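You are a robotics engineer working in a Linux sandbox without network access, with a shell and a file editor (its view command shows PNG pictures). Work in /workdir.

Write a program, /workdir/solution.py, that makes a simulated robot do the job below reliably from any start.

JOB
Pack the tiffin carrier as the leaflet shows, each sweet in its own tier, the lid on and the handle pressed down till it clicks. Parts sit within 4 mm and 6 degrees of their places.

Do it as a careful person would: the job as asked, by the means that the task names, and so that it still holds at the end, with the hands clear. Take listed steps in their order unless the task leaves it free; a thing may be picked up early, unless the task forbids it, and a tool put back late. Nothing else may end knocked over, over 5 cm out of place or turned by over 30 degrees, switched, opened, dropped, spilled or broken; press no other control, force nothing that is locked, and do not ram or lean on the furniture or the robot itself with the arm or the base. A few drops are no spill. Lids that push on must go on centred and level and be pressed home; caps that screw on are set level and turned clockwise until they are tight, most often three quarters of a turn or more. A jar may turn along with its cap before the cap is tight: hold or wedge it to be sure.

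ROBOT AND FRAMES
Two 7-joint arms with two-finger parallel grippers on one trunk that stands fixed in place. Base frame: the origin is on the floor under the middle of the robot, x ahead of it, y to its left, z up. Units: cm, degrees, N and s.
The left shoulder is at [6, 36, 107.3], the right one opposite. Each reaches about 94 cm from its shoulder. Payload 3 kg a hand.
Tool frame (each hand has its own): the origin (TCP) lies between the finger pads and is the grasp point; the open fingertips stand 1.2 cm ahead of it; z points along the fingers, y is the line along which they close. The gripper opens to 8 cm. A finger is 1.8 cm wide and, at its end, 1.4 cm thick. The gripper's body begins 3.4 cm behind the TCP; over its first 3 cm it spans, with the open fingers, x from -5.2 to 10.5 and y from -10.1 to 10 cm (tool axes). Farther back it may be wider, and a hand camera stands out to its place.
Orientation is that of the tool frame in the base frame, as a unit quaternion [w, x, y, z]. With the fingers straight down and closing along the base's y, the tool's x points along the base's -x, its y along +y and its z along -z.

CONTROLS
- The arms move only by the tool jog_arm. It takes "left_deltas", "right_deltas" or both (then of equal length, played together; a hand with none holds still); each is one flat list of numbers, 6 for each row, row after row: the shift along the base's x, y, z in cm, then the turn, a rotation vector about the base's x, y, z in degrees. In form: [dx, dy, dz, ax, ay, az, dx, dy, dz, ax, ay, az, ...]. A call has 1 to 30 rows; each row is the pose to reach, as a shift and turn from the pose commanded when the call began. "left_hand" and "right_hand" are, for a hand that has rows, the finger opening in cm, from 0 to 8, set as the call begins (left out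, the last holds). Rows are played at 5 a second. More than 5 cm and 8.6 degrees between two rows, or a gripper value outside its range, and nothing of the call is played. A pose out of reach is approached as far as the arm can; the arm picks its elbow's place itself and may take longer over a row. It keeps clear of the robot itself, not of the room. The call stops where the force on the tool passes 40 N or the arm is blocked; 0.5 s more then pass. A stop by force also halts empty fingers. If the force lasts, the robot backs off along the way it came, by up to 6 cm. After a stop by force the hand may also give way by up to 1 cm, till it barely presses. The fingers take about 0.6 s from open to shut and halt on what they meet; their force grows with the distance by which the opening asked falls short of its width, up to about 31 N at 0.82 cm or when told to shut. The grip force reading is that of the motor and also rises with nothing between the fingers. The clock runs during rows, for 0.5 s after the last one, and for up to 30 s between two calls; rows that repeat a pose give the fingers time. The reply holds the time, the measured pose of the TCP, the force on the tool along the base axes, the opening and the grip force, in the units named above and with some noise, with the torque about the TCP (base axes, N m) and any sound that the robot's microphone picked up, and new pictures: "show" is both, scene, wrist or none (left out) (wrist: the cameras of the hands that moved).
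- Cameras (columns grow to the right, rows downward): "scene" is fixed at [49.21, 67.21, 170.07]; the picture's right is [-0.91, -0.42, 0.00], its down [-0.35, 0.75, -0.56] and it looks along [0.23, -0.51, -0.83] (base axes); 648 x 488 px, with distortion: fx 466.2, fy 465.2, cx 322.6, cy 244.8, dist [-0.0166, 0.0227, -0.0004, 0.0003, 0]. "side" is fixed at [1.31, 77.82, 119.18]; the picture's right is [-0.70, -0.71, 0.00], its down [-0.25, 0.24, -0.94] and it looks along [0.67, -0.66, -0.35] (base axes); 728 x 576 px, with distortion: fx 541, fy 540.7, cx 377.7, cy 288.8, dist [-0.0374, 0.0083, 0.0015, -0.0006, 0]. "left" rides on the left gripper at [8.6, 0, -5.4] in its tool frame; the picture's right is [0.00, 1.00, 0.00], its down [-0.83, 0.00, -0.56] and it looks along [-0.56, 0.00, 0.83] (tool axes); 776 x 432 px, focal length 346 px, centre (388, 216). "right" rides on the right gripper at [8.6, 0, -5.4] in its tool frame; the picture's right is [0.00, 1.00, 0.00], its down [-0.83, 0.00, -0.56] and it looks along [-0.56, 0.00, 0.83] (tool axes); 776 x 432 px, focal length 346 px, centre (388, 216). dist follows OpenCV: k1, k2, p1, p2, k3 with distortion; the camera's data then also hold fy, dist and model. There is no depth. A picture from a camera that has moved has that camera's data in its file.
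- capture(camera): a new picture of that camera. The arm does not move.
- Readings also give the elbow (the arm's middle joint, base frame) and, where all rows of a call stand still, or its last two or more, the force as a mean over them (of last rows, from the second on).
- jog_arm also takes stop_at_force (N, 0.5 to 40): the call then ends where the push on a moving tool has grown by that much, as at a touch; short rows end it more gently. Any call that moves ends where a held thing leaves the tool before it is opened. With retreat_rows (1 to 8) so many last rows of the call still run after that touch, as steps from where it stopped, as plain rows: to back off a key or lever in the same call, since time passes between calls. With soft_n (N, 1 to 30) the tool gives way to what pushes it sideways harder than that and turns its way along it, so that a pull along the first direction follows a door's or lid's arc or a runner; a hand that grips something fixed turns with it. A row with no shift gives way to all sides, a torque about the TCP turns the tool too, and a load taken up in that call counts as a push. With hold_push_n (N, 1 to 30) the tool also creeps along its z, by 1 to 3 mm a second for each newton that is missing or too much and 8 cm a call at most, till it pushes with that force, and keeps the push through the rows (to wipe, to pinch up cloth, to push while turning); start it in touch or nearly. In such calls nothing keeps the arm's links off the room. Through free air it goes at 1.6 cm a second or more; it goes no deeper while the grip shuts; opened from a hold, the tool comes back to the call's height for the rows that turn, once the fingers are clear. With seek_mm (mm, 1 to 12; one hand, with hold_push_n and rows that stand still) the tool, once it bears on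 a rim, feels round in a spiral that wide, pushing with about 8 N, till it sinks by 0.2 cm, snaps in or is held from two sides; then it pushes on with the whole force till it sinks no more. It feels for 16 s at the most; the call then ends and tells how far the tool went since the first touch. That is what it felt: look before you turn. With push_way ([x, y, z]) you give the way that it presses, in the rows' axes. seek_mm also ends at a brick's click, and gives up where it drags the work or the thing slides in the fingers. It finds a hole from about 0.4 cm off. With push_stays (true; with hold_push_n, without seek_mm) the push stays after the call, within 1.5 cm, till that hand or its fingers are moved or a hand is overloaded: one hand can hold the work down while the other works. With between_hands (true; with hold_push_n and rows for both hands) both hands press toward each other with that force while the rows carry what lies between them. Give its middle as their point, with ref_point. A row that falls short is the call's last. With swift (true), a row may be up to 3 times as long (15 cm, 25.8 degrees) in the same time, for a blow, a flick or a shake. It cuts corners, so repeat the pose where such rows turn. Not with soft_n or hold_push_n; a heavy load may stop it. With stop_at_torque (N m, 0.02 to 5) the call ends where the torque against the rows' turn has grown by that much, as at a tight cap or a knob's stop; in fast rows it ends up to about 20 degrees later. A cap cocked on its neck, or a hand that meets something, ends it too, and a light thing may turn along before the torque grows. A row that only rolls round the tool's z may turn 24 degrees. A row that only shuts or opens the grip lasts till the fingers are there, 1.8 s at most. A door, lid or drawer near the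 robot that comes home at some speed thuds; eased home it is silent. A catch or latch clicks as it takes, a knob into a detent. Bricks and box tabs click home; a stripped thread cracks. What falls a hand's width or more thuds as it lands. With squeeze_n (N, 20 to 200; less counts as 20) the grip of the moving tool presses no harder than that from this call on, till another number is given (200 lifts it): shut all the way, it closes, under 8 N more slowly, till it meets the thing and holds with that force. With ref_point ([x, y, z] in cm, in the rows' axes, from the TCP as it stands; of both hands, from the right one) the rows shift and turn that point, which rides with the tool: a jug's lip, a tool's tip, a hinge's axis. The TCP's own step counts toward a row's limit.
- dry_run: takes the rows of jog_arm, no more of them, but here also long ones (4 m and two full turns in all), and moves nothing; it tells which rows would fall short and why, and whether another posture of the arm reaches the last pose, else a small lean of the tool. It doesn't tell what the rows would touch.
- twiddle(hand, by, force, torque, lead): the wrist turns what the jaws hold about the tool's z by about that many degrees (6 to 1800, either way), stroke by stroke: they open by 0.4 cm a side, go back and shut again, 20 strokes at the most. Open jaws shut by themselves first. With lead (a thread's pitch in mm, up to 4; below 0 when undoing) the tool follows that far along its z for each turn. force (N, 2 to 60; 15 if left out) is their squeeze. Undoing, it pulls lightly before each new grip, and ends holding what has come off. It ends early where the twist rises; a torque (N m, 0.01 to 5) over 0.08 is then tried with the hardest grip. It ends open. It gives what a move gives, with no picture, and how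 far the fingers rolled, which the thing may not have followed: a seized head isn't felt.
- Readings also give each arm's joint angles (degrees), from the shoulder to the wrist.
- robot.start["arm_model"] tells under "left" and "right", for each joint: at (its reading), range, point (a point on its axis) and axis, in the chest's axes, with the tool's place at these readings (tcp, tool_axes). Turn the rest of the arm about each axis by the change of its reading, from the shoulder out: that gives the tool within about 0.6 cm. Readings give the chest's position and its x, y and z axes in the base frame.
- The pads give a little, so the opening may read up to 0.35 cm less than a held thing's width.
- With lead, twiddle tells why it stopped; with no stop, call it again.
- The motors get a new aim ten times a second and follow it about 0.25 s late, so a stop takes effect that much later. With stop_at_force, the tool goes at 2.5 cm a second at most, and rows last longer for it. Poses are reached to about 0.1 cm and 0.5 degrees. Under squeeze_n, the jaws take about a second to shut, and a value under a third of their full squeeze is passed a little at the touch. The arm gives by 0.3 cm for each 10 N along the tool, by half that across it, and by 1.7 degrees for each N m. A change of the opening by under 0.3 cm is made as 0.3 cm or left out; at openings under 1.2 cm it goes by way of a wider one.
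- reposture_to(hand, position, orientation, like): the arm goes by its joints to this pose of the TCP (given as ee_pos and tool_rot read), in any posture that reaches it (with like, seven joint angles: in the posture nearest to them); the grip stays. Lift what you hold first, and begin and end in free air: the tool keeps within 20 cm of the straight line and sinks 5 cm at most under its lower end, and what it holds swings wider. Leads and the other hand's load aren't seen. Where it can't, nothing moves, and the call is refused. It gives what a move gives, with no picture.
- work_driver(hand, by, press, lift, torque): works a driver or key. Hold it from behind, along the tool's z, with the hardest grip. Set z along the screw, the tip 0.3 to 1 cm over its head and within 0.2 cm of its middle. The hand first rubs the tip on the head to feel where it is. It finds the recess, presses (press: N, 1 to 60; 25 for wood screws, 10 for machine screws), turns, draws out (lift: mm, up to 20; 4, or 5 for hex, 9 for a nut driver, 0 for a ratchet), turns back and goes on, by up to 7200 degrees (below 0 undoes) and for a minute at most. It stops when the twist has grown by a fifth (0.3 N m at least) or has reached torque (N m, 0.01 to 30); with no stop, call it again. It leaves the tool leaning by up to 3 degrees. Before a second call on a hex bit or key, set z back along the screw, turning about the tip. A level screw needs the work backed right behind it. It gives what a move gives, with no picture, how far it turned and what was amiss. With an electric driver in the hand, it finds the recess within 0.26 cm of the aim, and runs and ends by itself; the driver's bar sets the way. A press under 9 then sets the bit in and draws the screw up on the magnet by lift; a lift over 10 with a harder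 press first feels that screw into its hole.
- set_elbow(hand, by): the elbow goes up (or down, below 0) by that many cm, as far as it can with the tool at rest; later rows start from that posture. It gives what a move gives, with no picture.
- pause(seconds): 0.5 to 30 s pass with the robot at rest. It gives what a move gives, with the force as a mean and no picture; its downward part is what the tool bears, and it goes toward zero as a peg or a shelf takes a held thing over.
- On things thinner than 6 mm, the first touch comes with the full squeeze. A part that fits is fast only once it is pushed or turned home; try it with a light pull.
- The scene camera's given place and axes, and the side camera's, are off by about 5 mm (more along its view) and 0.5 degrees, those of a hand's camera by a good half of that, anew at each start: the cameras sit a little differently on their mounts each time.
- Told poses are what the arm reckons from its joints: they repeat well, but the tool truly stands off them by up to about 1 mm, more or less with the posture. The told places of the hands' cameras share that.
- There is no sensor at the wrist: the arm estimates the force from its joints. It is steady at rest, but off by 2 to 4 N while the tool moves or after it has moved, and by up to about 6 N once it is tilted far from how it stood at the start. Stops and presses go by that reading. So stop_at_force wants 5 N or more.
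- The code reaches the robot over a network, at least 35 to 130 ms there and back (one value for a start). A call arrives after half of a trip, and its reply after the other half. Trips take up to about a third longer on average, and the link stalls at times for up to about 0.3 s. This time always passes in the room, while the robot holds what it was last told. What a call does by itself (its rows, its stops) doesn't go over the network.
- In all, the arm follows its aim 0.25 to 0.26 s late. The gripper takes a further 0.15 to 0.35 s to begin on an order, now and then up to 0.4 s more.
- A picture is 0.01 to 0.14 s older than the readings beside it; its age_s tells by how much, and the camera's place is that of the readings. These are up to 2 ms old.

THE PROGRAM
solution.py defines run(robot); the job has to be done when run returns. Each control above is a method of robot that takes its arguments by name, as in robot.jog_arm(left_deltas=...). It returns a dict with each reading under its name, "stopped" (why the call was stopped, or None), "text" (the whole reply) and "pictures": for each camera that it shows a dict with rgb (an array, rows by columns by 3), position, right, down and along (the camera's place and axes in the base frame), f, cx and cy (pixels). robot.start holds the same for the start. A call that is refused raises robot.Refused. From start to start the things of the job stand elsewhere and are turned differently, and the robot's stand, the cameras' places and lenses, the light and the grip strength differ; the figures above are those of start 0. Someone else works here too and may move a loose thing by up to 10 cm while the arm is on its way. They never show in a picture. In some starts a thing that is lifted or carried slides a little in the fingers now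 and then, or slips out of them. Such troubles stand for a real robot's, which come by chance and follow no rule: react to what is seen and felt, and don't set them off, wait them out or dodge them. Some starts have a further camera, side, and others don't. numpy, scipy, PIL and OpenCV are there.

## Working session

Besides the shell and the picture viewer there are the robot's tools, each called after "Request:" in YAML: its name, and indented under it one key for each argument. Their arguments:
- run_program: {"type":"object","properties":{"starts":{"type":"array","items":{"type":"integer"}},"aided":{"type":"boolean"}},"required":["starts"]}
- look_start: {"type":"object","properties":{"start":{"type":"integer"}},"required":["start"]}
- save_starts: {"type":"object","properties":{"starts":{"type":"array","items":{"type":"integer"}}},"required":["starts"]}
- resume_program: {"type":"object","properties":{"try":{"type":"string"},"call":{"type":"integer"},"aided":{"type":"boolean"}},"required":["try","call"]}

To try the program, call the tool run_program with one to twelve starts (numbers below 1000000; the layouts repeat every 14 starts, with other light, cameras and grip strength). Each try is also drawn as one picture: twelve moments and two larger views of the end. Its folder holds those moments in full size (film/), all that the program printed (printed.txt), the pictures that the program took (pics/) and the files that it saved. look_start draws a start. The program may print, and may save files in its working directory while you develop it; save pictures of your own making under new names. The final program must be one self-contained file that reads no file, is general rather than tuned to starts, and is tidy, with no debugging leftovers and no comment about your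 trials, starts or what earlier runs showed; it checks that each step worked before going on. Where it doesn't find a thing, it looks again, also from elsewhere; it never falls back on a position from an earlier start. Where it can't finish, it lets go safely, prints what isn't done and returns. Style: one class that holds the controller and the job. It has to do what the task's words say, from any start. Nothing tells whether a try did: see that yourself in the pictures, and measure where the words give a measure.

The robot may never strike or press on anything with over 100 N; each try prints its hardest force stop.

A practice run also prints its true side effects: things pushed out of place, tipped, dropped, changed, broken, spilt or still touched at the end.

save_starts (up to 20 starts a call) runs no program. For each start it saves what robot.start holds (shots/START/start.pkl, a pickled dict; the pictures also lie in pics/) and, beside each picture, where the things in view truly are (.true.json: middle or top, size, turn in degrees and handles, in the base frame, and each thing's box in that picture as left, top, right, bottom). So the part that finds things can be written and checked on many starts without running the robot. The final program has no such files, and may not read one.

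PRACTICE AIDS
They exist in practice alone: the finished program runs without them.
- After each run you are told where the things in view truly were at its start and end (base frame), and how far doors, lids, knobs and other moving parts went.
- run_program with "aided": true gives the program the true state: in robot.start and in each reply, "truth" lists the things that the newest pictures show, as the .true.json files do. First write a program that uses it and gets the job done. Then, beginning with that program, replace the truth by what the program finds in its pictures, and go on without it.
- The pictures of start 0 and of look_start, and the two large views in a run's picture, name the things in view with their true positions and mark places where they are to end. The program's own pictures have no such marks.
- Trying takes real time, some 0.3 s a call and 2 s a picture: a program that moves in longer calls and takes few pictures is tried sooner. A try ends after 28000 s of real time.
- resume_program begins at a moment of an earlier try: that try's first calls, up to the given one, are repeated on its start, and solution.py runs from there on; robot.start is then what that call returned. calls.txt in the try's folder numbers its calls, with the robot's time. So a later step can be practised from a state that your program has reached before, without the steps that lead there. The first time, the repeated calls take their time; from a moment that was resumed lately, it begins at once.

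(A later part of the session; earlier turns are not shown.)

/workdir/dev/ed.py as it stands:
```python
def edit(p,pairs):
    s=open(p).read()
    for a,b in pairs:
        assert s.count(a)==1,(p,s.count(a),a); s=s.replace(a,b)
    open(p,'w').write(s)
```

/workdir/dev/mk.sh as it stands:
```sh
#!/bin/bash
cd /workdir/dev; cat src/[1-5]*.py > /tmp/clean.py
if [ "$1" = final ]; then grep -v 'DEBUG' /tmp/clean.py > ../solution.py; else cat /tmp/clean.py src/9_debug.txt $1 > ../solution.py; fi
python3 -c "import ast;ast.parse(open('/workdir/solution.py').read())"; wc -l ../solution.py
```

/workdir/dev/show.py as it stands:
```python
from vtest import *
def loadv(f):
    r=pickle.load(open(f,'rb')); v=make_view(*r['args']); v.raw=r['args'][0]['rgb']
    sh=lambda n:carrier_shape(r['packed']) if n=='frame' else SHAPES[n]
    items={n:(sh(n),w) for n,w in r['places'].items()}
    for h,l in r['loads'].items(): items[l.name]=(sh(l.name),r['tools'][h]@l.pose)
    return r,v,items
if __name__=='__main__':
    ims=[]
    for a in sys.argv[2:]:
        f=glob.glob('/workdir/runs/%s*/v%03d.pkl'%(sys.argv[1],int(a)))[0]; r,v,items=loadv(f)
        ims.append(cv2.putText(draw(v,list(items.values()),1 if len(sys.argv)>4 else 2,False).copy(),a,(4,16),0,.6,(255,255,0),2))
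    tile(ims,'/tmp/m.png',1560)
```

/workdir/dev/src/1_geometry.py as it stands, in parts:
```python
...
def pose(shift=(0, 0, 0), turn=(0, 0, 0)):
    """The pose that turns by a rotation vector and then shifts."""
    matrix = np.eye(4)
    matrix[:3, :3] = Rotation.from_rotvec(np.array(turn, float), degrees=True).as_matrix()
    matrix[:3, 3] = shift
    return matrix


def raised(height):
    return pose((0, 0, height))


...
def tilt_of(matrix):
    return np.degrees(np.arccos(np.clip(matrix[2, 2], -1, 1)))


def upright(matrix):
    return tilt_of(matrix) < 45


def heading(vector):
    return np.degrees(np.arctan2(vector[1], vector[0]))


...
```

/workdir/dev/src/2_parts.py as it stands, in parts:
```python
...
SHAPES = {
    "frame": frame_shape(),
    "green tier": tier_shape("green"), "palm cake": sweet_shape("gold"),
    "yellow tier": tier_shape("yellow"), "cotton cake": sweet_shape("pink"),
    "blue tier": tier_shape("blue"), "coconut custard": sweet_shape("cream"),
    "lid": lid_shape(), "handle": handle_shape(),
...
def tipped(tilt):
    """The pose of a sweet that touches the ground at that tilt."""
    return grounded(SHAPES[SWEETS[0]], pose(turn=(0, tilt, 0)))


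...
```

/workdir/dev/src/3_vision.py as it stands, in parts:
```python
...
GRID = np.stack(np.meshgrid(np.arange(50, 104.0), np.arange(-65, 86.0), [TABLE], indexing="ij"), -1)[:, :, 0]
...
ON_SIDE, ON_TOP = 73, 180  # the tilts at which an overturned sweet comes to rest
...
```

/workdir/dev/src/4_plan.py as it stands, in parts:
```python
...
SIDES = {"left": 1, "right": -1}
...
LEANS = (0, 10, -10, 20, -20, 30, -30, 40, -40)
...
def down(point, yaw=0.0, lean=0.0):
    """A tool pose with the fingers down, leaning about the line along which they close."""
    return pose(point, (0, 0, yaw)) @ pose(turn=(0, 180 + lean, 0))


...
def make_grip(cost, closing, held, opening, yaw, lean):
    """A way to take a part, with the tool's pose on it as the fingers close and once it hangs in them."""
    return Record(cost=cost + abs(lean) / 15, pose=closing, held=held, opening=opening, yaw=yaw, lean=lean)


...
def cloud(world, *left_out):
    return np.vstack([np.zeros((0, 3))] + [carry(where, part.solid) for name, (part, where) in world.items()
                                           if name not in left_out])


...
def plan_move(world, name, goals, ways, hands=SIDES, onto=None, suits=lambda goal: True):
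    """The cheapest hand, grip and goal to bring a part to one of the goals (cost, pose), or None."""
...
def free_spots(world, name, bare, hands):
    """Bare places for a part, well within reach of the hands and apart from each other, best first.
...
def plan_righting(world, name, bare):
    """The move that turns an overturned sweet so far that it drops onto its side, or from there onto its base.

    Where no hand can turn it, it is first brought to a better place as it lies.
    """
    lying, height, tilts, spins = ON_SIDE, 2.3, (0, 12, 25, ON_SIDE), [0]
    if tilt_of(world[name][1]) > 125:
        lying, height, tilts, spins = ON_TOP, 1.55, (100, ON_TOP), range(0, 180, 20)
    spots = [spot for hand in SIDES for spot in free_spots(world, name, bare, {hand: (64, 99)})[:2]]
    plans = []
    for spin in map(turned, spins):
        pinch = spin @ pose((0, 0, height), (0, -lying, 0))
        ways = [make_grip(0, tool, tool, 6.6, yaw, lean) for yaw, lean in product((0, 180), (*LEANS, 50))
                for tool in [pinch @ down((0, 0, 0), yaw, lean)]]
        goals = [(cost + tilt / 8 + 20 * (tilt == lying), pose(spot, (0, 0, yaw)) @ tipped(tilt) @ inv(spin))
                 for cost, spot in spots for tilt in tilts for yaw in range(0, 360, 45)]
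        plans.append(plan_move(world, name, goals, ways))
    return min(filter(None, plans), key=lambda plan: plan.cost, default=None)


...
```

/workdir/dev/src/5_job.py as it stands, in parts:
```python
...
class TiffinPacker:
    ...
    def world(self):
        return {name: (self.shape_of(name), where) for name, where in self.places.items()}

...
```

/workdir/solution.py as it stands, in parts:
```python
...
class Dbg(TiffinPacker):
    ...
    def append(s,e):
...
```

```bash
cd /workdir/dev; cat src/3_vision.py
```

```text
# ------------------------------------------------------------------------------ seeing

TABLE = 72.0
MOUNT = pose((8.6, 0, -5.4), (0, -34.2, 0)) @ turned(90)  # the camera in the tool frame
GRID = np.stack(np.meshgrid(np.arange(50, 104.0), np.arange(-65, 86.0), [TABLE], indexing="ij"), -1)[:, :, 0]
CORNERS = np.array([(x, y, z) for x in (-1, 1) for y in (-1, 1) for z in (-1, 1)])
SQUARE = np.array(list(product(range(-4, 5), range(-4, 5), [0])))
PATCH = np.array([point for point in product(np.arange(-3.6, 3.7, 0.3), repeat=2) if norm(point) < 3.8])
BOARD = 0.8  # thickness of the board on which sweets may lie
ON_SIDE, ON_TOP = 73, 180  # the tilts at which an overturned sweet comes to rest
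LIES = np.array([tipped(0), tipped(ON_TOP), *(turned(yaw) @ tipped(20) for yaw in range(0, 360, 45)),
                 *(turned(yaw) @ tipped(ON_SIDE) for yaw in range(0, 360, 10))])
SURE = 0.55
DEBUG = None
# Mean and spread of log brightness (against the table), log red/green and log green/blue.
COLOURS = {
    "wood": ((0.35, 0.39, 0.7), (0.4, 0.1, 0.4)), "board": ((0.96, 0.27, 0.56), (0.22, 0.07, 0.2)),
    "cream": ((1.0, 0.04, 0.14), (0.55, 0.1, 0.16)), "steel": ((0.45, 0.0, 0.11), (0.6, 0.1, 0.18)),
    "green": ((0.2, -0.24, 0.46), (0.8, 0.12, 0.18)), "yellow": ((0.6, 0.2, 1.45), (0.7, 0.1, 0.4)),
    "blue": ((0.1, -0.25, -0.1), (0.8, 0.1, 0.15)), "navy": ((0.0, -0.23, -0.48), (0.8, 0.18, 0.3)),
    "gold": ((1.0, 0.23, 1.5), (0.55, 0.12, 0.55)), "pink": ((1.0, 0.42, -0.07), (0.7, 0.14, 0.13)),
    "leaf": ((0.1, -0.2, 1.0), (0.8, 0.17, 0.5)), "black": ((-0.65, 0.09, 0.3), (0.35, 0.14, 0.3)),
}


def finger_shape(width):
    return Record(cans=[], boxes=twin_boxes((0, width / 2 + 0.65, 0.15), (1.0, 0.8, 1.15))
                  + twin_boxes((0, width / 2 + 1.6, -2.4), (1.15, 1.15, 1.5)))


def make_view(picture, hand, width, correction):
    """A hand camera's picture, with the camera's corrected pose and the fingers that hide some of it."""
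    axes = Rotation.from_matrix(np.c_[picture["right"], picture["down"], picture["along"]])
    told = pose(picture["position"], axes.as_rotvec(degrees=True))
    rgb = cv2.GaussianBlur(picture["rgb"].astype(np.float32), (0, 0), 0.7)
    logs = np.log(rgb + 12)
    red, blue = logs[..., 0] - logs[..., 1], logs[..., 1] - logs[..., 2]
    wood = (abs(red - 0.41) < 0.1) & (abs(blue - 0.7) < 0.45)
    level = np.median(logs[..., 1][wood] if wood.sum() > 3000 else logs[..., 1])
    view = Record(hand=hand, camera=told @ correction, fingers=(finger_shape(width), told @ inv(MOUNT)),
                  f=picture["f"], centre=np.array([picture["cx"], picture["cy"]]) - 0.5,
                  size=np.array(rgb.shape[1::-1]), edges=structure_tensor(rgb / (np.exp(level) + 20)),
                  tones=np.dstack([logs.max(2) - level, red, blue]), maps={})
    for centre, half in view.fingers[0].boxes:
        corners = project(view, carry(view.fingers[1], centre + half * CORNERS))
        cv2.fillConvexPoly(view.tones, cv2.convexHull(np.int32(corners)), (9, 9, 9))
    return view


def remembered(make):
    """Has each view keep the last few maps that were made of it."""
    def recall(view, *key):
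        found = view.maps.pop((make, key)) if (make, key) in view.maps else make(view, *key)
        view.maps[make, key] = found
        if len(view.maps) > 6:
            del view.maps[next(iter(view.maps))]
        return found
    return recall


@remembered
def colour_map(view, colour):
    mean, spread = np.float32(COLOURS[colour])
    return np.exp(-(((view.tones - mean) / spread) ** 2).sum(2) ** 2 / 20)


def structure_tensor(image):
    dx, dy = (np.atleast_3d(cv2.Sobel(image, cv2.CV_32F, a, 1 - a, scale=1 / 8)) for a in (1, 0))
    return np.dstack([(dx * dx).sum(2), (dx * dy).sum(2), (dy * dy).sum(2)])


@remembered
def edge_map(view, tint, blur=None):
    """The structure tensor of the picture or of a tint; with a blur, all clear edges count alike."""
    if blur is None:
        return view.edges if tint is None else structure_tensor(colour_map(view, tint))
    tensor = edge_map(view, tint)
    return cv2.GaussianBlur(tensor / (tensor[..., :1] + tensor[..., 2:] + 0.004), (0, 0), blur)


def sample(image, pixels):
    return cv2.remap(image, pixels.astype(np.float32), None, cv2.INTER_LINEAR)


def project(view, points):
    local = (points - view.camera[:3, 3]) @ view.camera[:3, :3]
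    return view.centre + view.f * local[..., :2] / np.maximum(local[..., 2:], 0.5)


def hidden(part, where, points, eye):
    """Which points the part hides from the eye."""
    start = carry(inv(where), points)
    ray = carry(inv(where), eye) - start + 1e-9
    out = np.zeros(len(start), bool)
    for centre, half in part.boxes:
        a, b = (centre - half - start) / ray, (centre + half - start) / ray
        enter, leave = np.minimum(a, b).max(1), np.maximum(a, b).min(1)
        out |= (enter < leave) & (leave > 0) & (enter < 1)
    for radius, bottom, top, floor in part.cans:
        a, b = (ray[:, :2] ** 2).sum(1), (start * ray)[:, :2].sum(1)
        square = b * b - a * ((start[:, :2] ** 2).sum(1) - radius ** 2)
        for t in (-b + np.sqrt(abs(square)) * [[1], [-1]]) / a:
            z = start[:, 2] + t * ray[:, 2]
            out |= (square > 0) & (t > 0) & (t < 1) & (z > bottom) & (z < top)
        t = (floor - start[:, 2]) / ray[:, 2]
        out |= (t > 0) & (t < 1) & (norm((start + t[:, None] * ray)[:, :2], axis=1) < radius)
    return out


def in_sight(view, points, others=()):
    eye, pixels = view.camera[:3, 3], project(view, points)
    clear = ((pixels > 3) & (pixels < view.size - 4)).all(1) & ((points - eye) @ view.camera[:3, 2] > 2)
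    for part, where in (view.fingers, *others):
        if clear.any():
            clear[clear] = ~hidden(part, where, points[clear], eye)
    return clear


def outline(view, part, where, others):
    """The part's visible edge points, with their pixels and the edges' normals in the picture."""
    eye = view.camera[:3, 3]
    axis, radius = carry(where, part.edges[:, :3]), part.edges[:, 6:]
    along = part.edges[:, 3:6] @ where[:3, :3].T
    toward = eye - axis
    toward -= along * (toward * along).sum(1, keepdims=True)
    sine = np.minimum(radius / (norm(toward, axis=1, keepdims=True) + 1e-6), 1)
    points = axis + radius * (np.cross(along, unit(toward)) * np.sqrt(1 - sine ** 2) + unit(toward) * sine)
    rays = unit(eye - points)
    end_on = abs((rays * along).sum(1)) >= 0.97
    seen = in_sight(view, points + 0.08 * rays, [(part, where), *others]) & ~end_on
    points, along = points[seen], along[seen]
    pixels = project(view, points)
    return points, pixels, unit(project(view, points + 0.05 * along) - pixels)[:, ::-1] * [1, -1]


def pixel_rates(view, points, axes):
    """How the points' pixels move with shifts along and turns about the given axes."""
    shifts = list(axes[:3, :3].T)
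    turns = [np.radians(np.cross(axis, points - axes[:3, 3])) for axis in shifts]
    pixels = project(view, points)
    return np.stack([project(view, points + 0.01 * step) - pixels for step in shifts + turns], -1) / 0.01


def edge_strength(tensor, pixels, normals):
    """The squared contrast across and along each edge, at a row of pixels for each."""
    t, a, b = sample(tensor, pixels), normals[:, :1], normals[:, 1:]
    across = t[..., 0] * a * a + 2 * t[..., 1] * a * b + t[..., 2] * b * b
    return across, t[..., 0] + t[..., 2] - across


def edge_scores(part, where, views, others, axes, changes):
    """How well the part's edges lie on those of the pictures after each small change of pose."""
    total, count = np.zeros(len(changes)), 0
    for view in views:
        points, pixels, normals = outline(view, part, where, others)
        if len(points) > 4:
            moves = (pixel_rates(view, points, axes) @ changes.T).transpose(0, 2, 1)
            spread = (moves * normals[:, None]).sum(2).std() + part.slack * 30
            blur = min((0.6, 1.5, 3, 6), key=lambda b: abs(b - spread / 4))
            across, along = edge_strength(edge_map(view, part.tint, blur), pixels[:, None] + moves, normals)
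            total += (across - 0.7 * along).sum(0) * max(1, blur / 1.5)
            count += len(points)
    return total / max(count, 1)


def match_edges(view, part, where, others, reach):
    """For each visible edge point the nearest edge in the picture: its offset and its weight."""
    points, pixels, normals = outline(view, part, where, others)
    if len(points) < 5:
        return None
    slack = part.slack * view.f / norm(points - view.camera[:3, 3], axis=1).mean()
    reach += slack
    steps = np.arange(-reach - 1, reach + 1.01, 0.5)
    scanned = pixels[:, None] + steps[:, None] * normals[:, None]
    across, along = edge_strength(edge_map(view, part.tint), scanned, normals)
    contrast = np.sqrt(np.maximum(across, 0))
    peak = (contrast >= np.roll(contrast, 1, 1)) & (contrast > np.roll(contrast, -1, 1))
    peak &= (across > 2.5 * along) & (contrast > 0.025) & (abs(steps) <= reach)
    best = (peak * np.sqrt(contrast) * np.exp(-0.85 * (steps / reach) ** 2)).argmax(1)
    near = np.clip(best[:, None] + np.arange(-2, 3), 0, len(steps) - 1)
    profile = np.take_along_axis(contrast, near, 1)
    crest = np.maximum(profile - 0.6 * profile[:, 2:3], 1e-9)
    offsets = (crest * steps[near]).sum(1) / crest.sum(1)
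    weights = peak.any(1) * 0.3 * profile[:, 2] / (profile[:, 2] + 0.05) / (1 + slack)
    weights /= 1 + (offsets / (0.35 * reach + slack)) ** 2
    return Record(offsets=offsets, weights=weights, hits=peak.any(1) & (abs(offsets) < 1.5 + slack),
                  rates=lambda axes: np.einsum("ni,nij->nj", normals, pixel_rates(view, points, axes)))


def matches_of(part, where, views, others, reach):
    return list(filter(None, (match_edges(view, part, where, others, reach) for view in views)))


def fit(part, guess, views, spread, others=(), axes=None):
    """Fits the part's edges to the views, within about spread (3 shifts, 3 turns) of the guess.

    Gives the pose, how many edge points were in sight and the share of them that were met.
    """
    axes = pose(guess[:3, 3]) if axes is None else axes
    spread, change, random = np.array(spread, float), np.zeros(6), np.random.default_rng(0)

    def changed():
        moved = axes @ pose(change[:3], change[3:])
        return moved @ inv(axes) @ guess, pose(moved[:3, 3] - axes[:3, 3]) @ axes

    width = spread
    for _ in range(6):
        trials = np.r_[np.zeros((1, 6)), random.normal(size=(500, 6)) * width]
        where, pivot = changed()
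        scores = edge_scores(part, where, views, others, pivot, trials)
        best = trials[np.argsort(0.004 * (((change + trials) / spread) ** 2).sum(1) - scores)[:12]]
        change += best[0]
        width = np.clip(np.sqrt(((best - best[0]) ** 2).mean(0)), 0.35 * width, 0.8 * width)
    for reach in (4, 3, 2, 2):
        where, pivot = changed()
        matches = matches_of(part, where, views, others, reach)
        normal, pull = np.diag(spread ** -2), -change / spread ** 2
        for match in matches:
            rates = match.rates(pivot)
            normal += rates.T @ (rates * match.weights[:, None])
            pull += rates.T @ (match.weights * match.offsets)
        change += np.linalg.solve(normal, pull)
    seen = sum(len(match.hits) for match in matches)
    support = sum(match.hits.sum() for match in matches) / max(seen, 1)
    if part.hub is not None:  # the round edges fit at any turn, so lugs and uprights must be met too
        lugs = with_edges(part, part.edges[norm(part.edges[:, :2], axis=1) > 5.65])
        hits = [hit for match in matches_of(lugs, where, views, others, 2) for hit in match.hits]
        support = min(support, 0.2 + (sum(hits) + 2) / (len(hits) + 2))
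    return Record(pose=changed()[0], covariance=inv(normal), seen=seen, support=support)


def colour_score(view, part, where, shifts=np.zeros((1, 3))):
    """How well the part's colours show in the view, from 0 to 1, for each shift of its pose."""
    score = 1.0
    for colour, points, share in part.probes:
        pixels = project(view, carry(where, points) + shifts[:, None])
        score = score * np.clip(sample(colour_map(view, colour), pixels).mean(1) / share, 0.01, 1)
    return score ** 0.7


def colour_seeds(view, part, spots, others, count=3):
    """The likeliest of the spots for the part to stand on, judged by colour alone."""
    spots = spots[in_sight(view, spots + carry(part.rest, part.probes[0][1].mean(0)), others)]
    if not len(spots):
        return
    around = project(view, spots[:, None] + circle(norm(part.solid[:, :2], axis=1).max() + 1.5, 0, 16))
    wooden = sample(np.maximum(colour_map(view, "wood"), colour_map(view, "board")), around).mean(1)
    scores = np.max([colour_score(view, part, lie, spots) for lie in part.lies], 0)
    scores *= np.minimum(wooden / 0.35 + (spots[:, 2] > TABLE), 1)
    for _ in range(count):
        best = scores.argmax()
        if scores[best] > 0.3:
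            yield scores[best], pose(spots[best]), view
        scores *= norm(spots - spots[best], axis=1) > 5


def views_of(part, where, views, others, count=3):
    """The nearest views that show a fair share of the part."""
    enough = min(0.4 * len(part.solid), 90)
    showing = [view for view in views if in_sight(view, carry(where, part.solid), others).sum() > enough]
    return sorted(showing, key=lambda view: norm(view.camera[:3, 3] - where[:3, 3]))[:count]


def recognise(part, guess, views, spread, others, axes=None):
    """A fit of the part with a measure, from 0 to 1, of how sure it is that the part is there.

    The fewer of its edges are in sight, the more its colour has to show.
    """
    found = fit(part, guess, views, spread, others, axes)
    colour, points, share = part.probes[0]
    points, shows = carry(found.pose, points), min(found.seen / len(views) / 100, 1) ** 2
    for view in views:
        clear = in_sight(view, points, others)
        values = sample(colour_map(view, colour), project(view, points)[None])[0, clear]
        shows = max(shows, min((values.sum() + 1) / (clear.sum() + 1) / (0.75 * share), 1))
    found.sure = found.support * shows * min(found.seen / 20, 1)
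    return found


def search(part, spots, views, others, spread):
    """Seeks the part on the spots: by its colours, then by its edges."""
    seeds = [seed for view in views for seed in colour_seeds(view, part, spots, others)]
    best = Record(sure=0)
    for _, spot, view in sorted(seeds, key=lambda seed: -seed[0])[:10]:
        play, lies = np.array([0.5, 0.5, 0.01, 0.1, 0.1, 2]), part.lies
        if part.hub is not None:
            spot = fit(with_edges(part, part.hub), spot, [view], (1.5, 1.5, *spread[2:5], 0.1), others).pose
            play[:2], lies = 0.1, [turned(yaw) for yaw in range(0, 180, 4)]
        jitter = np.random.default_rng(0).normal(size=(150, 6)) * play
        guess = max((spot @ lie for lie in lies), key=lambda where: colour_score(view, part, where)[0]
                    * edge_scores(part, where, [view], others, spot, jitter).max())
        found = recognise(part, guess, [view], spread, others)
        found.sure = min(found.sure, found.support * colour_score(view, part, found.pose)[0])
        best = max(best, found, key=lambda candidate: candidate.sure)
    return best


def cover_scores(part, wheres, view, others, shifts):
    """For each of a sweet's poses and each shift, how well its pieces show their colours on bare ground."""
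    eye = view.camera[:3, 3]
    points = carry(wheres[0], (0, 0, 1.65)) + PATCH @ view.camera[:3, :2].T
    points = points[in_sight(view, points, others)]
    if len(points) < 0.75 * len(PATCH):
        return np.zeros((len(wheres), len(shifts)))
    pixels, scores = project(view, points + shifts[:, None]), []
    colours = [colour for colour, _ in part.pieces] + ["wood", "board"]
    values = np.array([sample(colour_map(view, colour), pixels) for colour in colours])
    shown = np.where(values.max(0) > 0.15, values.argmax(0), -1)
    for where in wheres:
        cup, top = (hidden(Record(boxes=[], cans=cans), where, 2 * points - eye, eye)
                    for _, cans in part.pieces)
        top &= ~cup | (carry(inv(where), eye)[2] > 2.6)
        body = cup | top
        scores.append((shown[:, body] == top[body]).mean(1) * (shown[:, ~body] > 1).mean(1))
    return np.array(scores)


def search_any_way_up(part, spots, views, others):
    """Seeks a sweet that stands, leans or lies overturned, by the coloured areas of its pieces."""
    best = Record(sure=0)
    for view, (colour, _) in product(views, part.pieces):
        blob = shape([part.edges], [part.solid], probes=[(colour, circle(1, 2, 8), 0.8)])
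        for _, spot, _ in colour_seeds(view, blob, spots, others):
            around = project(view, carry(spot, circle(4, 0, 24)))[None]
            board, wood = (sample(colour_map(view, ground), around).sum() for ground in ("board", "wood"))
            spot = raised(BOARD * (board > wood)) @ spot
            for step in (0.5, 0.15):
                scores = cover_scores(part, spot @ LIES, view, others, step * SQUARE)
                lie, shift = np.unravel_index(scores.argmax(), scores.shape)
                spot = pose(step * SQUARE[shift]) @ spot
            if scores.max() > best.sure:
                best = Record(sure=scores.max(), pose=spot @ LIES[lie])
    return best


def calibrate(views, standing):
    """The corrections of the two cameras' mounts with which all views agree on the standing parts.

    standing: (part, pose) of parts that rest on the table top.
    """
    sightings = []
    for index, (part, where) in enumerate(standing):
        others = standing[:index] + standing[index + 1:]
        for view in views_of(part, where, views, others, len(views)):
            found = fit(part, where, [view], (0.8, 0.8, 0.5, 1, 1, 3), others)
            if found.support > 0.6:
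                covariance = found.covariance + np.diag([0.05] * 3 + [0.1] * 3) ** 2
                sightings.append((index, view, found.pose, np.linalg.cholesky(inv(covariance)).T))

    def mounts(x):
        return {"left": pose(x[:3], x[3:6]), "right": pose(x[6:9], x[9:12])}

    def misfit(x):
        errors, corrections = [x[:12] / 0.3], mounts(x)
        for index, view, seen, weight in sightings:
            part, where = standing[index]
            dx, dy, yaw = x[12 + 3 * index:15 + 3 * index]
            spot = where[0, 3] + dx, where[1, 3] + dy, TABLE + part.rest[2, 3]
            placed = pose(spot, (0, 0, heading(where[:, 0]) + yaw))
            placed[:3, :3] = placed[:3, :3] @ part.rest[:3, :3]
            placed = view.camera @ inv(corrections[view.hand]) @ inv(view.camera) @ placed
            errors.append(weight @ np.r_[placed[:3, 3] - seen[:3, 3], turn_of(placed @ inv(seen))])
        return np.concatenate(errors)

    unknowns = np.zeros(12 + 3 * len(standing))
    return mounts(least_squares(misfit, unknowns, loss="soft_l1", f_scale=1.5, max_nfev=25).x)
```

```bash
cd /workdir/dev; cat src/9_debug.txt x_fall.txt t20.py; ls ../runs | tail -20
```

```text
# ---- dev only
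import pickle, time, traceback
np.set_printoptions(precision=2, suppress=True, linewidth=200)
SHORT={'tiffin frame':'frame','green tiffin tier':'green tier','yellow tiffin tier':'yellow tier','blue tiffin tier':'blue tier','tiffin lid':'lid','tiffin handle':'handle','sweets board':'board'}
LOG=open('log.txt','w')
def log(*a): print(*a,file=LOG,flush=True)
class Spy:
    def __init__(s,r): s.r=r; s.start=r.start; s.Refused=r.Refused; s.truth={}; s.n=0; s.last={}; s.prev=''; s.calls=0; s.t=0
    def jog_arm(s,**k):
        r=s.r.jog_arm(**k); s.calls+=1; s.t=r['time_s']; h='left' if 'left_deltas' in k else 'right'
        if r['stopped'] or r.get('heard') or 'short' in r['text'] or 'stop_at_force' in k or (h+'_hand' in k and abs(np.array(k[h+'_deltas'])).max()<1e-3):
            log('   c%d t%.0f'%(s.calls,s.t),h[0],r[h+'_ee_pos'],'F',r[h+'_contact_force'],'w',k.get(h+'_hand'),r[h+'_width'],r[h+'_gripper_force'],(r['stopped'] or '')[:45],r.get('heard') or '',*([r[h+'_joint angles'],r['text'][max(r['text'].find('short')-60,0):][:260].replace(chr(10),' ')] if 'short' in r['text'] else []))
        return r
    def capture(s,**k):
        r=s.r.capture(**k); s.calls+=1; s.truth={SHORT.get(t['name'],t['name']):t for t in r.get('truth',[])}
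        for n,t in s.truth.items():
            o=s.last.get(n); s.last[n]=t
            if o and n!=getattr(DEBUG,'cur','') and norm(np.subtract(o['centre'],t['centre']))>0.5 and not (n==s.prev): log('  TRUE-MOVE c%d'%s.calls,n,o['centre'],t['centre'],o['yaw'],t['yaw'],t['tilt'])
        return r
    def reposture_to(s,**k):
        s.calls+=1; r=s.r.reposture_to(**k); log('  REPOSTURE c%d'%s.calls,k['hand'],r[k['hand']+'_joint angles'],r['stopped']); return r
    def __getattr__(s,n):
        def f(**k):
            s.calls+=1; return getattr(s.r,n)(**k)
        return f
def overlay(view,items,others=()):
    im=cv2.resize(view.raw,None,fx=1.5,fy=1.5)
    for k,(p,T) in enumerate(items):
        o=items[:k]+items[k+1:]+list(others); uv=outline(view,p,T,o)[1]; m=match_edges(view,p,T,o,2)
        for q,hh in zip(uv,m.hits if m else []): cv2.circle(im,tuple(np.round((q+.5)*1.5-.5).astype(int)),1,(0,255,0) if hh else (255,0,0),-1)
    return im[...,::-1]
SIZE={'frame':17.5,'lid':3.6,'handle':7.5,**{n:5.2 for n in TIERS},**{n:3.3 for n in SWEETS}}
_mv=make_view
def make_view(picture,hand,width,corr):
    v=_mv(picture,hand,width,corr); v.raw=picture['rgb']; v.args=(picture,hand,width,corr); return v
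class Dbg(TiffinPacker):
    def err(s,name,T,view=None):
        t=(view.truth if view else s.robot.truth).get(name)
        if not t: return ''
        e=carry(T,(0,0,SIZE[name]/2))-t['centre']
        return 'err%s yaw%.1f tilt%.1f/%s'%(e,(heading(T[:,0])-t['yaw']+90)%180-90 if name not in SWEETS+['lid'] else 0,tilt_of(T),t['tilt'])
    def look(s,hand):
        v=super().look(hand); v.truth=s.robot.truth; v.id=s.robot.calls
        pickle.dump(dict(args=v.args,truth=v.truth,places=s.places,loads=s.loads,packed=s.packed,bare=s.bare,tools={h:s.tool(h) for h in SIDES}),open('v%03d.pkl'%v.id,'wb')); return v
    def observe(s,views,seek=()):
        old=dict(s.places); seen=super().observe(views,seek); v=views[-1]
        moved=['%s %.1f'%(n,apart(old[n],s.places[n])[0]) for n in old if apart(old[n],s.places[n])[0]>1]
        miss=[n for n,(p,w) in s.world().items() if n not in seen and views_of(p,w,views,s.others(n))]
        cur=getattr(s,'cur','frame'); cur=cur if cur in s.places else 'frame'
        if len(views)==1 or moved or miss: log('  obs c%d'%v.id,cur,s.err(cur,s.places[cur],v) if cur in seen else 'UNSEEN','MOVED %s'%moved if moved else '','MISS %s'%miss if miss else '')
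        return seen
    def pick(s,name,plan):
        s.robot.prev=getattr(s,'cur',''); s.cur=name; log('PICK c%d'%s.robot.calls,name,plan.hand,'cost %.1f'%plan.cost,'lean',plan.grip.lean,'yaw',plan.grip.yaw,'slant %.0f'%apart(plan.grip.pose,plan.grip.held)[1],'from',s.places[name][:3,3],'to',plan.goal[:3,3]); return super().pick(name,plan)
    def grip_forces(s,hand):
        f=super().grip_forces(hand); log('   forces c%d'%s.robot.calls,s.width(hand),f); return f
    def convey(s,hand,target):
        c=s.robot.calls; t=s.robot.t; super().convey(hand,target); log('  conveyed c%d-%d %.0fs'%(c,s.robot.calls,s.robot.t-t))
    def append(s,e):
        if e[0]=='load':
            _,hand,load,view,found,fits=e; d=inv(s.tool(hand))@found.pose@inv(load.pose)
            log('  load c%d'%view.id,load.name,'sup %.2f/%.2f n%d'%(fits[0].support,fits[-1].support,found.seen),'d',d[:3,3],turn_of(d).round(1),s.err(load.name,found.pose,view))
        if e[0]=='lower': log('  lowered',s.tool(e[1])[:3,3]-e[2][:3,3])
        if e[0]=='seat':
            _,name,view,where,seat,turn=e; t=view.truth
            log('  SEAT c%d'%view.id,name,(where-seat)[:3,3],'%.1f'%turn,s.err(name,where,view),'true',(np.array(t[name]['centre'])-t['frame']['centre']+[0,0,8.75-SIZE[name]/2]) if name in t and 'frame' in t else '')
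        if e[0]=='note': log(*e[1:])
def run(robot):
    global DEBUG
    DEBUG=job=Dbg(Spy(robot))
    try: job.run()
    except Exception: log(traceback.format_exc()); print(traceback.format_exc()[-300:])
    import resource; print('MB',resource.getrusage(0).ru_maxrss//1000,'t',job.robot.t,'calls',job.robot.calls,'packed',job.packed)

def run(robot):
    global DEBUG
    DEBUG=job=Dbg(Spy(robot))
    try:
        job.calibrate_cameras(); job.survey()
        for name in SWEETS:
            world=job.world(); where=levelled(job.places[name],2.4)
            for stage in range(2):
                best=None
                for hand in SIDES:
                    for cost,spot in free_spots(world,name,job.bare,{hand:(58,99)})[:3]:
                        for yaw in range(0,360,15):
                            if stage==0: c=carry(where,(0,0,2.68)); y0=[yaw]
                            else: c=centre; y0=[heading(axis)+180*(yaw>0)] if yaw<20 else []
                            for y in y0:
                                for a,b in ((-30,50),(50,-30)):
                                    t0=down(c,y,a)
                                    if stage==1 and (down(c,y,b)@inv(t0))[2,:3]@axis>0: continue
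                                    for y2 in range(0,360,45):
                                        t1=down(spot+(0,0,2.7),y2,b)
                                        k=cost+sum(strain(hand,t)+2*max(6-posture(hand,at_height(t,TRANSIT))[0],0)+strain(hand,at_height(t,TRANSIT))+crowding(clearance(hand,raised(.6)@t,6.6,cloud(world,name),np.zeros((0,3)))) for t in (t0,t1))
                                        if k<np.inf and (best is None or k<best[0]): best=(k,hand,t0,t1,a)
                if best is None: print(name,stage,'no plan'); break
                k,hand,t0,t1,a=best; job.park(other_than(hand)); job.places.pop(name,None)
                job.travel(hand,raised(7)@t0@raised(-5),6.6); job.look(hand); job.move(hand,t0@raised(-4.5)); job.look(hand); job.reach_for(hand,name,t0)
                job.close_softly(hand,name); wd=job.width(hand); job.move(hand,raised(2.5)@t0); job.look(hand)
                job.travel(hand,raised(2.5)@t1); job.look(hand); t=job.robot.truth.get(name); print(name,stage,a,'held',t and (t['centre'],t['tilt']),t1[:3,3].round(1))
                job.feel(hand,t1,6); job.set_fingers(hand,6.6); job.move(hand,job.tool(hand)@raised(-5)); job.look(hand)
                for lk in LOOKOUTS[:1]:
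                    for h in SIDES: job.park(other_than(h)); job.travel(h,lk[h],8); job.look(h)
                job.park(other_than(hand))
                for yw in (0,60,-60):
                    job.travel(hand,down((t1[0,3]-3,t1[1,3],90),yw),8); v=job.look(hand)
                t=job.robot.truth.get(name); print('  lies',v.id,t and (t['centre'],t['yaw'],t['tilt']),'w',wd)
                axis=(t1@inv(t0))[:3,2] if stage==0 else None
                if stage==0: print('  axis',heading(axis)); axis=unit(axis*(1,1,0)); centre=np.array(t['centre'])+0.6*axis+(0,0,0.25)
                world={**world,name:(SHAPES[name],pose(np.array(t['centre'])-(0,0,1.6)))}
            job.places[name]=world[name][1]
    except Exception: print(traceback.format_exc()[-600:])
from show import *
rng=np.random.default_rng(1); n=0
for f in sorted(glob.glob('/workdir/runs/045_start9*/v0[4-7]*.pkl'))[::9][:8]:
    r,v,items=loadv(f)
    if 'palm cake' not in items or r['loads']: continue
    for k in range(4):
        sp=GRID[(cv2.distanceTransform(np.uint8(r['bare']),cv2.DIST_L2,5)>3.5)&(GRID[...,0]<88)&(abs(GRID[...,1]-15)<50)]; sp=sp[rng.integers(len(sp))]
        w={**items,'palm cake':(SHAPES['palm cake'],pose(sp,(0,0,rng.uniform(0,360)*(k%2)))@tipped((180,73)[k%2]))}
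        t0=time.time(); p=plan_righting(w,'palm cake',r['bare'])
        print(sp[:2],(180,73)[k%2],'%.1fs'%(time.time()-t0),p and '%s c%.1f lean %d->%.0f tilt %.0f at %s'%(p.hand[0],p.cost,p.grip.lean,180-tilt_of(p.goal@p.grip.held),tilt_of(p.goal),p.goal[:2,3].round()))
039_start93
040_start82
041_start82
042_start82
043_start82
044_start82
045_start100
045_start101
045_start102
045_start103
045_start104
045_start105
045_start94
045_start95
045_start96
045_start97
045_start98
045_start99
046_start5
047_start6
```

```bash
cd /workdir/dev; python3 - <<'E'
from ed import edit
edit('src/4_plan.py',[('''    """The move that turns an overturned sweet so far that it drops onto its side, or from there onto its base.

    Where no hand can turn it, it is first brought to a better place as it lies.
    """
    lying, height, tilts, spins = ON_SIDE, 2.3, (0, 12, 25, ON_SIDE), [0]
    if tilt_of(world[name][1]) > 125:
        lying, height, tilts, spins = ON_TOP, 1.55, (100, ON_TOP), range(0, 180, 20)
    spots = [spot for hand in SIDES for spot in free_spots(world, name, bare, {hand: (64, 99)})[:2]]
    plans = []
    for spin in map(turned, spins):
        pinch = spin @ pose((0, 0, height), (0, -lying, 0))
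        ways = [make_grip(0, tool, tool, 6.6, yaw, lean) for yaw, lean in product((0, 180), (*LEANS, 50))
                for tool in [pinch @ down((0, 0, 0), yaw, lean)]]
        goals = [(cost + tilt / 8 + 20 * (tilt == lying), pose(spot, (0, 0, yaw)) @ tipped(tilt) @ inv(spin))
                 for cost, spot in spots for tilt in tilts for yaw in range(0, 360, 45)]
        plans.append(plan_move(world, name, goals, ways))
''','''    """The move that turns a sweet from its top onto its side, or from its side onto its base.

    It is turned so far that it settles there. Where no hand can turn it, it is moved as it lies.
    """
    lying, point, tilts, spins = ON_SIDE, (0.4, 0, 2.6), (3, 13, 23), [0]
    if tilt_of(world[name][1]) > 125:
        lying, point, tilts, spins = ON_TOP, (0, 0, 2.1), (105,), range(0, 180, 30)
    spots = [spot for hand in SIDES for spot in free_spots(world, name, bare, {hand: (62, 99)})[:2]]
    ends = [(tilt / 8, raised(0.4 * (tilt > 90)) @ tipped(tilt)) for tilt in tilts] + [(30, tipped(lying))]
    plans = []
    for spin in map(turned, spins):
        ways = [make_grip(0, tool, tool, 6.6, yaw, lean) for yaw, lean in product((0, 180), (*LEANS[:8], 45))
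                for tool in [spin @ inv(tipped(lying)) @ down(point, yaw, lean)]]
        goals = [(cost + extra, pose(spot, (0, 0, yaw)) @ end @ inv(spin))
                 for (cost, spot), (extra, end), yaw in product(spots, ends, range(0, 360, 45))]
        plans.append(plan_move(world, name, goals, ways))
''')])
E
cat > t20.py <<'E'
from show import *
rng=np.random.default_rng(1); n=0
for f in sorted(glob.glob('/workdir/runs/045_start9*/v0[4-7]*.pkl'))[::9][:8]:
    r,v,items=loadv(f)
    if 'palm cake' not in items or r['loads']: continue
    oth=cKDTree(cloud(items,'palm cake')[:,:2])
    for k in range(4):
        sp=GRID[(cv2.distanceTransform(np.uint8(r['bare']),cv2.DIST_L2,5)>3.5)&(GRID[...,0]<88)&(GRID[...,0]>58)&(abs(GRID[...,1]-15)<45)]; sp=sp[oth.query(sp[:,:2])[0]>3]; sp=sp[rng.integers(len(sp))]
        T=pose(sp,(0,0,rng.uniform(0,360)*(k%2)))@tipped((180,73)[k%2]); out=[]
        for it in range(4):
            w={**items,'palm cake':(SHAPES['palm cake'],T)}
            t0=time.time(); p=plan_righting(w,'palm cake',r['bare'])
            out.append('%.1fs '%(time.time()-t0)+str(p and '%s c%.0f %d>%.0f t%.0f %s'%(p.hand[0],p.cost,p.grip.lean,180-tilt_of(p.goal@p.grip.held),tilt_of(p.goal),p.goal[:2,3].round())))
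            if not p or upright(p.goal): break
            T=p.goal if tilt_of(p.goal)>125 else pose((*p.goal[:2,3],72),(0,0,heading(p.goal[:,2])))@tipped(73)
        print(sp[:2],'gap %.0f'%oth.query(sp[:2])[0],(180,73)[k%2],' | '.join(out))
E
./mk.sh; OMP_NUM_THREADS=1 python3 t20.py
```

```text
1614 ../solution.py
[76. 28.] gap 4 180 0.1s None
[ 77. -10.] gap 4 73 0.1s r c34 -10>10 t73 [ 67. -41.] | 0.1s r c6 40>20 t13 [ 68. -40.]
[83. 57.] gap 12 180 0.3s l c21 -20>55 t105 [61. 65.] | 0.2s l c8 -20>40 t13 [60. 66.]
[86. 54.] gap 14 73 0.0s l c9 -20>40 t13 [60. 66.]
[74. -1.] gap 7 180 0.2s r c19 -20>55 t105 [ 68. -37.] | 0.1s r c5 -20>40 t13 [ 68. -39.]
[84. 46.] gap 13 73 0.1s l c8 -20>40 t13 [60. 66.]
[67.  2.] gap 5 180 0.2s r c19 -20>55 t105 [ 68. -37.] | 0.1s r c5 -20>40 t13 [ 68. -39.]
[60. 22.] gap 3 73 0.0s None
[84. 40.] gap 9 180 0.3s l c35 -10>10 t180 [63. 47.] | 0.4s l c22 -20>55 t105 [65. 50.] | 0.2s l c10 0>50 t23 [62. 48.]
[73.  4.] gap 5 73 0.0s None
[64. 49.] gap 6 180 0.4s l c21 -20>55 t105 [65. 50.] | 0.2s l c10 0>50 t23 [62. 48.]
[ 76. -15.] gap 3 73 0.0s None
[85. 24.] gap 6 180 0.1s l c35 -20>20 t180 [66. 51.] | 0.5s l c18 -20>55 t105 [66. 49.] | 0.2s l c5 -20>40 t13 [66. 51.]
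[66. 44.] gap 4 73 0.2s l c7 0>50 t23 [66. 50.]
[60. 57.] gap 18 180 0.5s l c18 -20>55 t105 [66. 49.] | 0.2s l c5 -20>40 t13 [66. 51.]
[68. 51.] gap 10 73 0.1s l c6 -20>40 t13 [66. 51.]
[78. 20.] gap 3 180 0.1s None
[86. 16.] gap 6 73 0.0s None
[ 85. -17.] gap 3 180 0.1s r c18 -20>55 t105 [ 68. -33.] | 0.1s r c5 -20>40 t13 [ 68. -34.]
[70. 21.] gap 4 73 0.0s None
```

```bash
cd /workdir/runs; tail -3 047_start6/calls.txt; cat 047_start6/printed.txt | tail -20
```

```text
230 341.1 s jog_arm
231 342.1 s jog_arm
232 342.2 s capture
palm cake 0 -30 held ([59.5, 57.4, 77.3], 80) [60.  57.  74.7]
  lies 59 ([59.4, 57.9, 74.4], 51.0, 73) w 4.5
  axis -45.00000000000002
palm cake 1 -30 held ([59.7, 57.3, 77.6], 154) [60.  57.  74.7]
  lies 101 ([60.4, 56.4, 73.6], 30.0, 180) w 4.5
cotton cake 0 50 held ([60.7, 43.2, 76.9], 80) [60.  44.  74.7]
  lies 146 ([61.1, 43.1, 74.3], -152.0, 73) w 4.54
  axis 135.0
cotton cake 1 no plan
coconut custard 0 -30 held ([58.0, 11.9, 77.0], 80) [58.  11.  74.7]
  lies 188 ([57.7, 12.4, 74.3], -177.0, 73) w 4.54
  axis -90.00000000000001
coconut custard 1 50 held ([58.2, 10.9, 77.9], 153) [58.  11.  74.7]
  lies 232 ([57.5, 10.9, 73.6], 29.0, 180) w 4.48
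```

Request:
resume_program:
  try: "047_start6"
  call: 232
  aided: true

```text
start 6: the program ran to its end; ended at 956 s after 307 calls; force stops 0; side effects: none; picture: runs/048_start6/film.png
truly, at the start (base frame, cm): tiffin frame middle [82.7, 10.3, 80.7], turned 100.0 degrees; green tiffin tier middle [85.9, 29.7, 74.6], turned 10.0 degrees; palm cake middle [65.7, -15.0, 74.4], turned 54.0 degrees; yellow tiffin tier middle [63.2, 28.7, 74.6], turned -121.0 degrees; cotton cake middle [62.8, 12.6, 73.6], turned 58.0 degrees; blue tiffin tier middle [79.8, -13.1, 74.6], turned -164.0 degrees; coconut custard middle [66.1, 3.9, 73.6], turned -127.0 degrees; tiffin lid middle [73.9, 48.9, 73.8], turned -48.0 degrees; tiffin handle middle [81.7, -33.7, 73.3], turned 8.0 degrees; sweets board middle [65.3, -16.1, 72.4], turned -90.0 degrees
truly, at the end (base frame, cm): tiffin frame middle [70.0, 4.9, 80.7], turned 90.0 degrees; green tiffin tier middle [70.0, 4.9, 74.9], turned -90.0 degrees; palm cake middle [59.7, 48.4, 74.4], turned 109.0 degrees; yellow tiffin tier middle [63.2, 28.7, 74.6], turned -121.0 degrees; cotton cake middle [58.3, 42.2, 74.3], turned 175.0 degrees; blue tiffin tier middle [79.8, -13.1, 74.6], turned -164.0 degrees; coconut custard middle [57.5, 10.9, 73.6], turned 29.0 degrees; tiffin lid middle [73.9, 48.9, 73.8], turned -48.0 degrees; tiffin handle middle [81.7, -33.7, 73.3], turned 8.0 degrees
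Trouble: the palm cake isn't where it was.
Trouble: the palm cake isn't where it was.
Trouble: the palm cake isn't where it was.
Trouble: the palm cake isn't where it was.
Trouble: the palm cake isn't where it was.
Trouble: the palm cake isn't where it was.
Trouble: the palm cake isn't where it was.
Trouble: the palm cake isn't where it was.
Trouble: the palm cake isn't where it was.
Not packed: palm cake, yellow tier, cotton cake, blue tier, coconut custard, lid, handle.
MB 282 t 956.3 calls 307 packed 2
```

```bash
cd /workdir/runs/048_start6; grep -v '^   c' log.txt | cut -c1-190 | head -90
```

```text
PICK c29 frame left cost 1.3 lean 0 yaw -90 slant 0 from [82.66 10.36 72.  ] to [70.  5. 72.]
  REPOSTURE c31 right [-7.5, -28.7, -4.1, 145.9, -2.2, 62.7, -9.9] None
  obs c33 frame err[0.02 0.08 0.05] yaw0.2 tilt0.0/0  
  obs c35 frame err[-0.    0.12  0.05] yaw0.3 tilt0.0/0  
  load c40 frame sup 0.92/0.92 n173 d [-0.    0.08  0.07] [-0.3 -0.1  0.1] err[ 0.02  0.11 -0.01] yaw0.3 tilt0.4/0
  conveyed c40-41 2s
  lowered [ 0.11  0.03 -0.15]
PICK c59 green tier left cost 2.3 lean 0 yaw 0 slant 0 from [85.84 29.82 71.98] to [69.94  4.92 72.32]
  obs c63 green tier err[-0.06  0.14  0.01] yaw0.2 tilt0.1/0  
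  obs c65 green tier err[-0.06  0.12  0.03] yaw0.0 tilt0.0/0  
  load c70 green tier sup 0.93/0.93 n67 d [-0.06  0.07 -0.11] [-0.5  0.3  0.3] err[0.01 0.04 0.05] yaw0.0 tilt1.0/1
  conveyed c70-71 5s
  load c73 green tier sup 0.79/0.79 n67 d [ 0.01 -0.02  0.  ] [ 0.1 -0.2 -0.3] err[ 0.03  0.   -0.02] yaw-0.2 tilt0.2/0
  obs c73 frame err[ 0.   -0.02  0.05] yaw-0.5 tilt0.0/0  
  load c76 green tier sup 0.79/0.79 n67 d [-0.01 -0.    0.01] [-0.1  0.1  0.1] err[ 0.06 -0.01  0.01] yaw0.3 tilt0.1/0
  obs c76 frame err[0.04 0.   0.05] yaw-0.5 tilt0.0/0  
  lowered [ 0.11 -0.05 -0.01]
  obs c86 green tier err[-0.03  0.03  0.01] yaw-0.3 tilt0.5/0  
  SEAT c86 green tier [-0.06  0.05 -0.01] 0.5 err[-0.03  0.03  0.01] yaw-0.3 tilt0.5/0 true [0.   0.   0.35]
  obs c94 frame err[-0.04  0.05  0.05] yaw-0.3 tilt0.0/0 MOVED ['palm cake 3.1'] 
PICK c100 palm cake left cost 7.0 lean -20 yaw 180 slant 0 from [60.65 53.66 73.91] to [59.28 49.72 72.45]
  REPOSTURE c102 right [-7.6, -28.5, -4.1, 145.8, -2.1, 62.8, -10.0] None
  obs c105 palm cake err[0.1  0.45 0.05] yaw0.0 tilt180.0/180 MOVED ['palm cake 3.5'] 
TROUBLE c105 the palm cake isn't where it was
  REPOSTURE c108 left [-7.7, -28.8, -3.9, 146.0, -1.9, 62.7, -10.2] None
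  obs c116 palm cake err[ 0.12 -0.86  0.8 ] yaw0.0 tilt73.0/180 MOVED ['palm cake 2.6'] 
PICK c122 palm cake left cost 7.0 lean -20 yaw 180 slant 0 from [60.79 53.98 73.91] to [59.28 49.72 72.45]
  obs c126 palm cake err[-0.05  0.45  0.05] yaw0.0 tilt180.0/180 MOVED ['palm cake 3.2'] 
TROUBLE c126 the palm cake isn't where it was
  obs c131 palm cake err[-0.35 -0.35  0.05] yaw0.0 tilt180.0/180  MISS ['coconut custard']
  obs c135 palm cake err[ 0.27 -1.01  0.8 ] yaw0.0 tilt73.0/180 MOVED ['palm cake 2.8'] 
  obs c141 palm cake err[ 0.27 -1.01  0.8 ] yaw0.0 tilt73.0/180  MISS ['coconut custard']
PICK c141 palm cake left cost 7.0 lean -20 yaw 180 slant 0 from [60.94 53.83 73.91] to [59.28 49.72 72.45]
  REPOSTURE c143 right [-7.4, -28.8, -4.0, 145.9, -2.4, 62.8, -9.9] None
  obs c146 palm cake err[0.1  0.45 0.05] yaw0.0 tilt180.0/180 MOVED ['palm cake 3.4'] 
TROUBLE c146 the palm cake isn't where it was
  REPOSTURE c149 left [-7.7, -28.5, -3.7, 145.8, -2.1, 62.9, -9.9] None
  obs c153 palm cake err[-0.25 -0.1   0.05] yaw0.0 tilt180.0/180  MISS ['coconut custard']
  obs c157 palm cake err[ 0.1  -1.17  0.8 ] yaw0.0 tilt73.0/180 MOVED ['palm cake 3.0'] MISS ['coconut custard']
  obs c163 palm cake err[ 0.1  -1.17  0.8 ] yaw0.0 tilt73.0/180 MOVED ['coconut custard 65.7'] 
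PICK c163 palm cake left cost 7.0 lean -20 yaw 180 slant 0 from [60.5  53.66 73.91] to [59.28 49.72 72.45]
  obs c167 palm cake err[0.1  0.45 0.05] yaw0.0 tilt180.0/180 MOVED ['palm cake 3.5'] MISS ['coconut custard']
TROUBLE c167 the palm cake isn't where it was
  obs c172 palm cake err[-0.35 -0.05  0.05] yaw0.0 tilt180.0/180  MISS ['coconut custard']
  obs c176 palm cake err[ 0.25 -1.17  0.8 ] yaw0.0 tilt73.0/180 MOVED ['palm cake 3.1', 'coconut custard 65.8'] 
PICK c182 palm cake left cost 7.0 lean -20 yaw 180 slant 0 from [60.65 53.66 73.91] to [59.28 49.72 72.45]
  REPOSTURE c184 right [-7.6, -28.7, -3.8, 145.8, -2.1, 63.0, -10.1] None
  obs c187 palm cake err[-0.05  0.45  0.05] yaw0.0 tilt180.0/180 MOVED ['palm cake 3.5'] 
TROUBLE c187 the palm cake isn't where it was
  REPOSTURE c190 left [-7.9, -28.7, -3.7, 145.9, -2.1, 62.7, -10.1] None
  obs c194 palm cake err[-0.35 -0.35  0.05] yaw0.0 tilt180.0/180  MISS ['coconut custard']
  obs c198 palm cake err[ 0.27 -1.01  0.8 ] yaw0.0 tilt73.0/180 MOVED ['palm cake 2.8'] 
PICK c203 palm cake left cost 7.0 lean -20 yaw 180 slant 0 from [60.94 53.83 73.91] to [59.28 49.72 72.45]
  obs c207 palm cake err[-0.05  0.45  0.05] yaw0.0 tilt180.0/180 MOVED ['palm cake 3.4'] 
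TROUBLE c207 the palm cake isn't where it was
  obs c212 palm cake err[-0.35 -0.2   0.05] yaw0.0 tilt180.0/180  MISS ['coconut custard']
  obs c216 palm cake err[ 0.27 -1.01  0.8 ] yaw0.0 tilt73.0/180 MOVED ['palm cake 2.9'] 
PICK c222 palm cake left cost 6.9 lean -20 yaw 180 slant 0 from [60.94 53.83 73.91] to [59.28 49.72 72.45]
  REPOSTURE c224 right [-7.8, -28.6, -3.7, 145.8, -2.0, 62.9, -10.3] None
  obs c227 palm cake err[0.1  0.45 0.05] yaw0.0 tilt180.0/180 MOVED ['palm cake 3.4'] 
TROUBLE c227 the palm cake isn't where it was
  REPOSTURE c230 left [-7.8, -28.5, -3.9, 145.9, -2.1, 62.6, -10.1] None
  obs c234 palm cake err[-0.1  -0.25  0.05] yaw0.0 tilt180.0/180  MISS ['coconut custard']
  obs c243 palm cake err[0.25 0.   0.05] yaw0.0 tilt180.0/180 MOVED ['coconut custard 9.1'] 
PICK c243 palm cake left cost 19.5 lean -20 yaw 180 slant 0 from [60.65 56.4  75.3 ] to [60.21 48.79 75.44]
  obs c247 palm cake err[-0.4  -0.2   0.05] yaw0.0 tilt180.0/180  
  obs c249 palm cake err[-0.3  -0.1   0.05] yaw0.0 tilt180.0/180  
   forces c255 4.52 [2.9, 2.9, 3.2]
  load c257 palm cake sup 0.38/0.38 n29 d [0.   0.   0.08] [ 0.1 -0.1 -0.1] err[-0.27 -0.14 -0.12] yaw0.0 tilt179.9/180
   forces c260 4.5 [2.9, 3.2, 2.6]
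  conveyed c260-262 9s
  lowered [0.06 0.03 1.04]
  TRUE-MOVE c268 cotton cake [61.1, 43.1, 74.3] [58.3, 42.2, 74.3] -152.0 175.0 73
  obs c270 palm cake err[-0.05 -0.11 -0.  ] yaw0.0 tilt73.0/73  MISS ['coconut custard']
  obs c274 palm cake err[-0.05 -0.11 -0.  ] yaw0.0 tilt73.0/73 MOVED ['coconut custard 9.1'] 
PICK c280 palm cake left cost 6.0 lean -20 yaw 180 slant 0 from [61.12 47.65 73.91] to [62.28 59.72 72.45]
  REPOSTURE c282 right [-7.6, -28.7, -3.9, 145.9, -2.1, 62.8, -9.9] None
  obs c285 palm cake err[ -1.71 -35.78  -0.  ] yaw0.0 tilt73.0/73 MOVED ['palm cake 35.1'] 
TROUBLE c285 the palm cake isn't where it was
  obs c290 palm cake err[-0.05 -0.11 -0.  ] yaw0.0 tilt73.0/73 MOVED ['palm cake 34.9'] MISS ['coconut custard']
  obs c294 palm cake err[-0.05 -0.11 -0.  ] yaw0.0 tilt73.0/73  MISS ['coconut custard']
  obs c300 palm cake err[ 0.05  0.04 -0.  ] yaw0.0 tilt73.0/73  MISS ['coconut custard']
PICK c300 palm cake left cost 6.5 lean -20 yaw 180 slant 0 from [61.12 47.65 73.91] to [59.28 54.72 72.45]
  obs c304 palm cake err[ -2.01 -36.28  -0.  ] yaw0.0 tilt73.0/73 MOVED ['palm cake 35.6'] MISS ['handle']
TROUBLE c304 the palm cake isn't where it was
```

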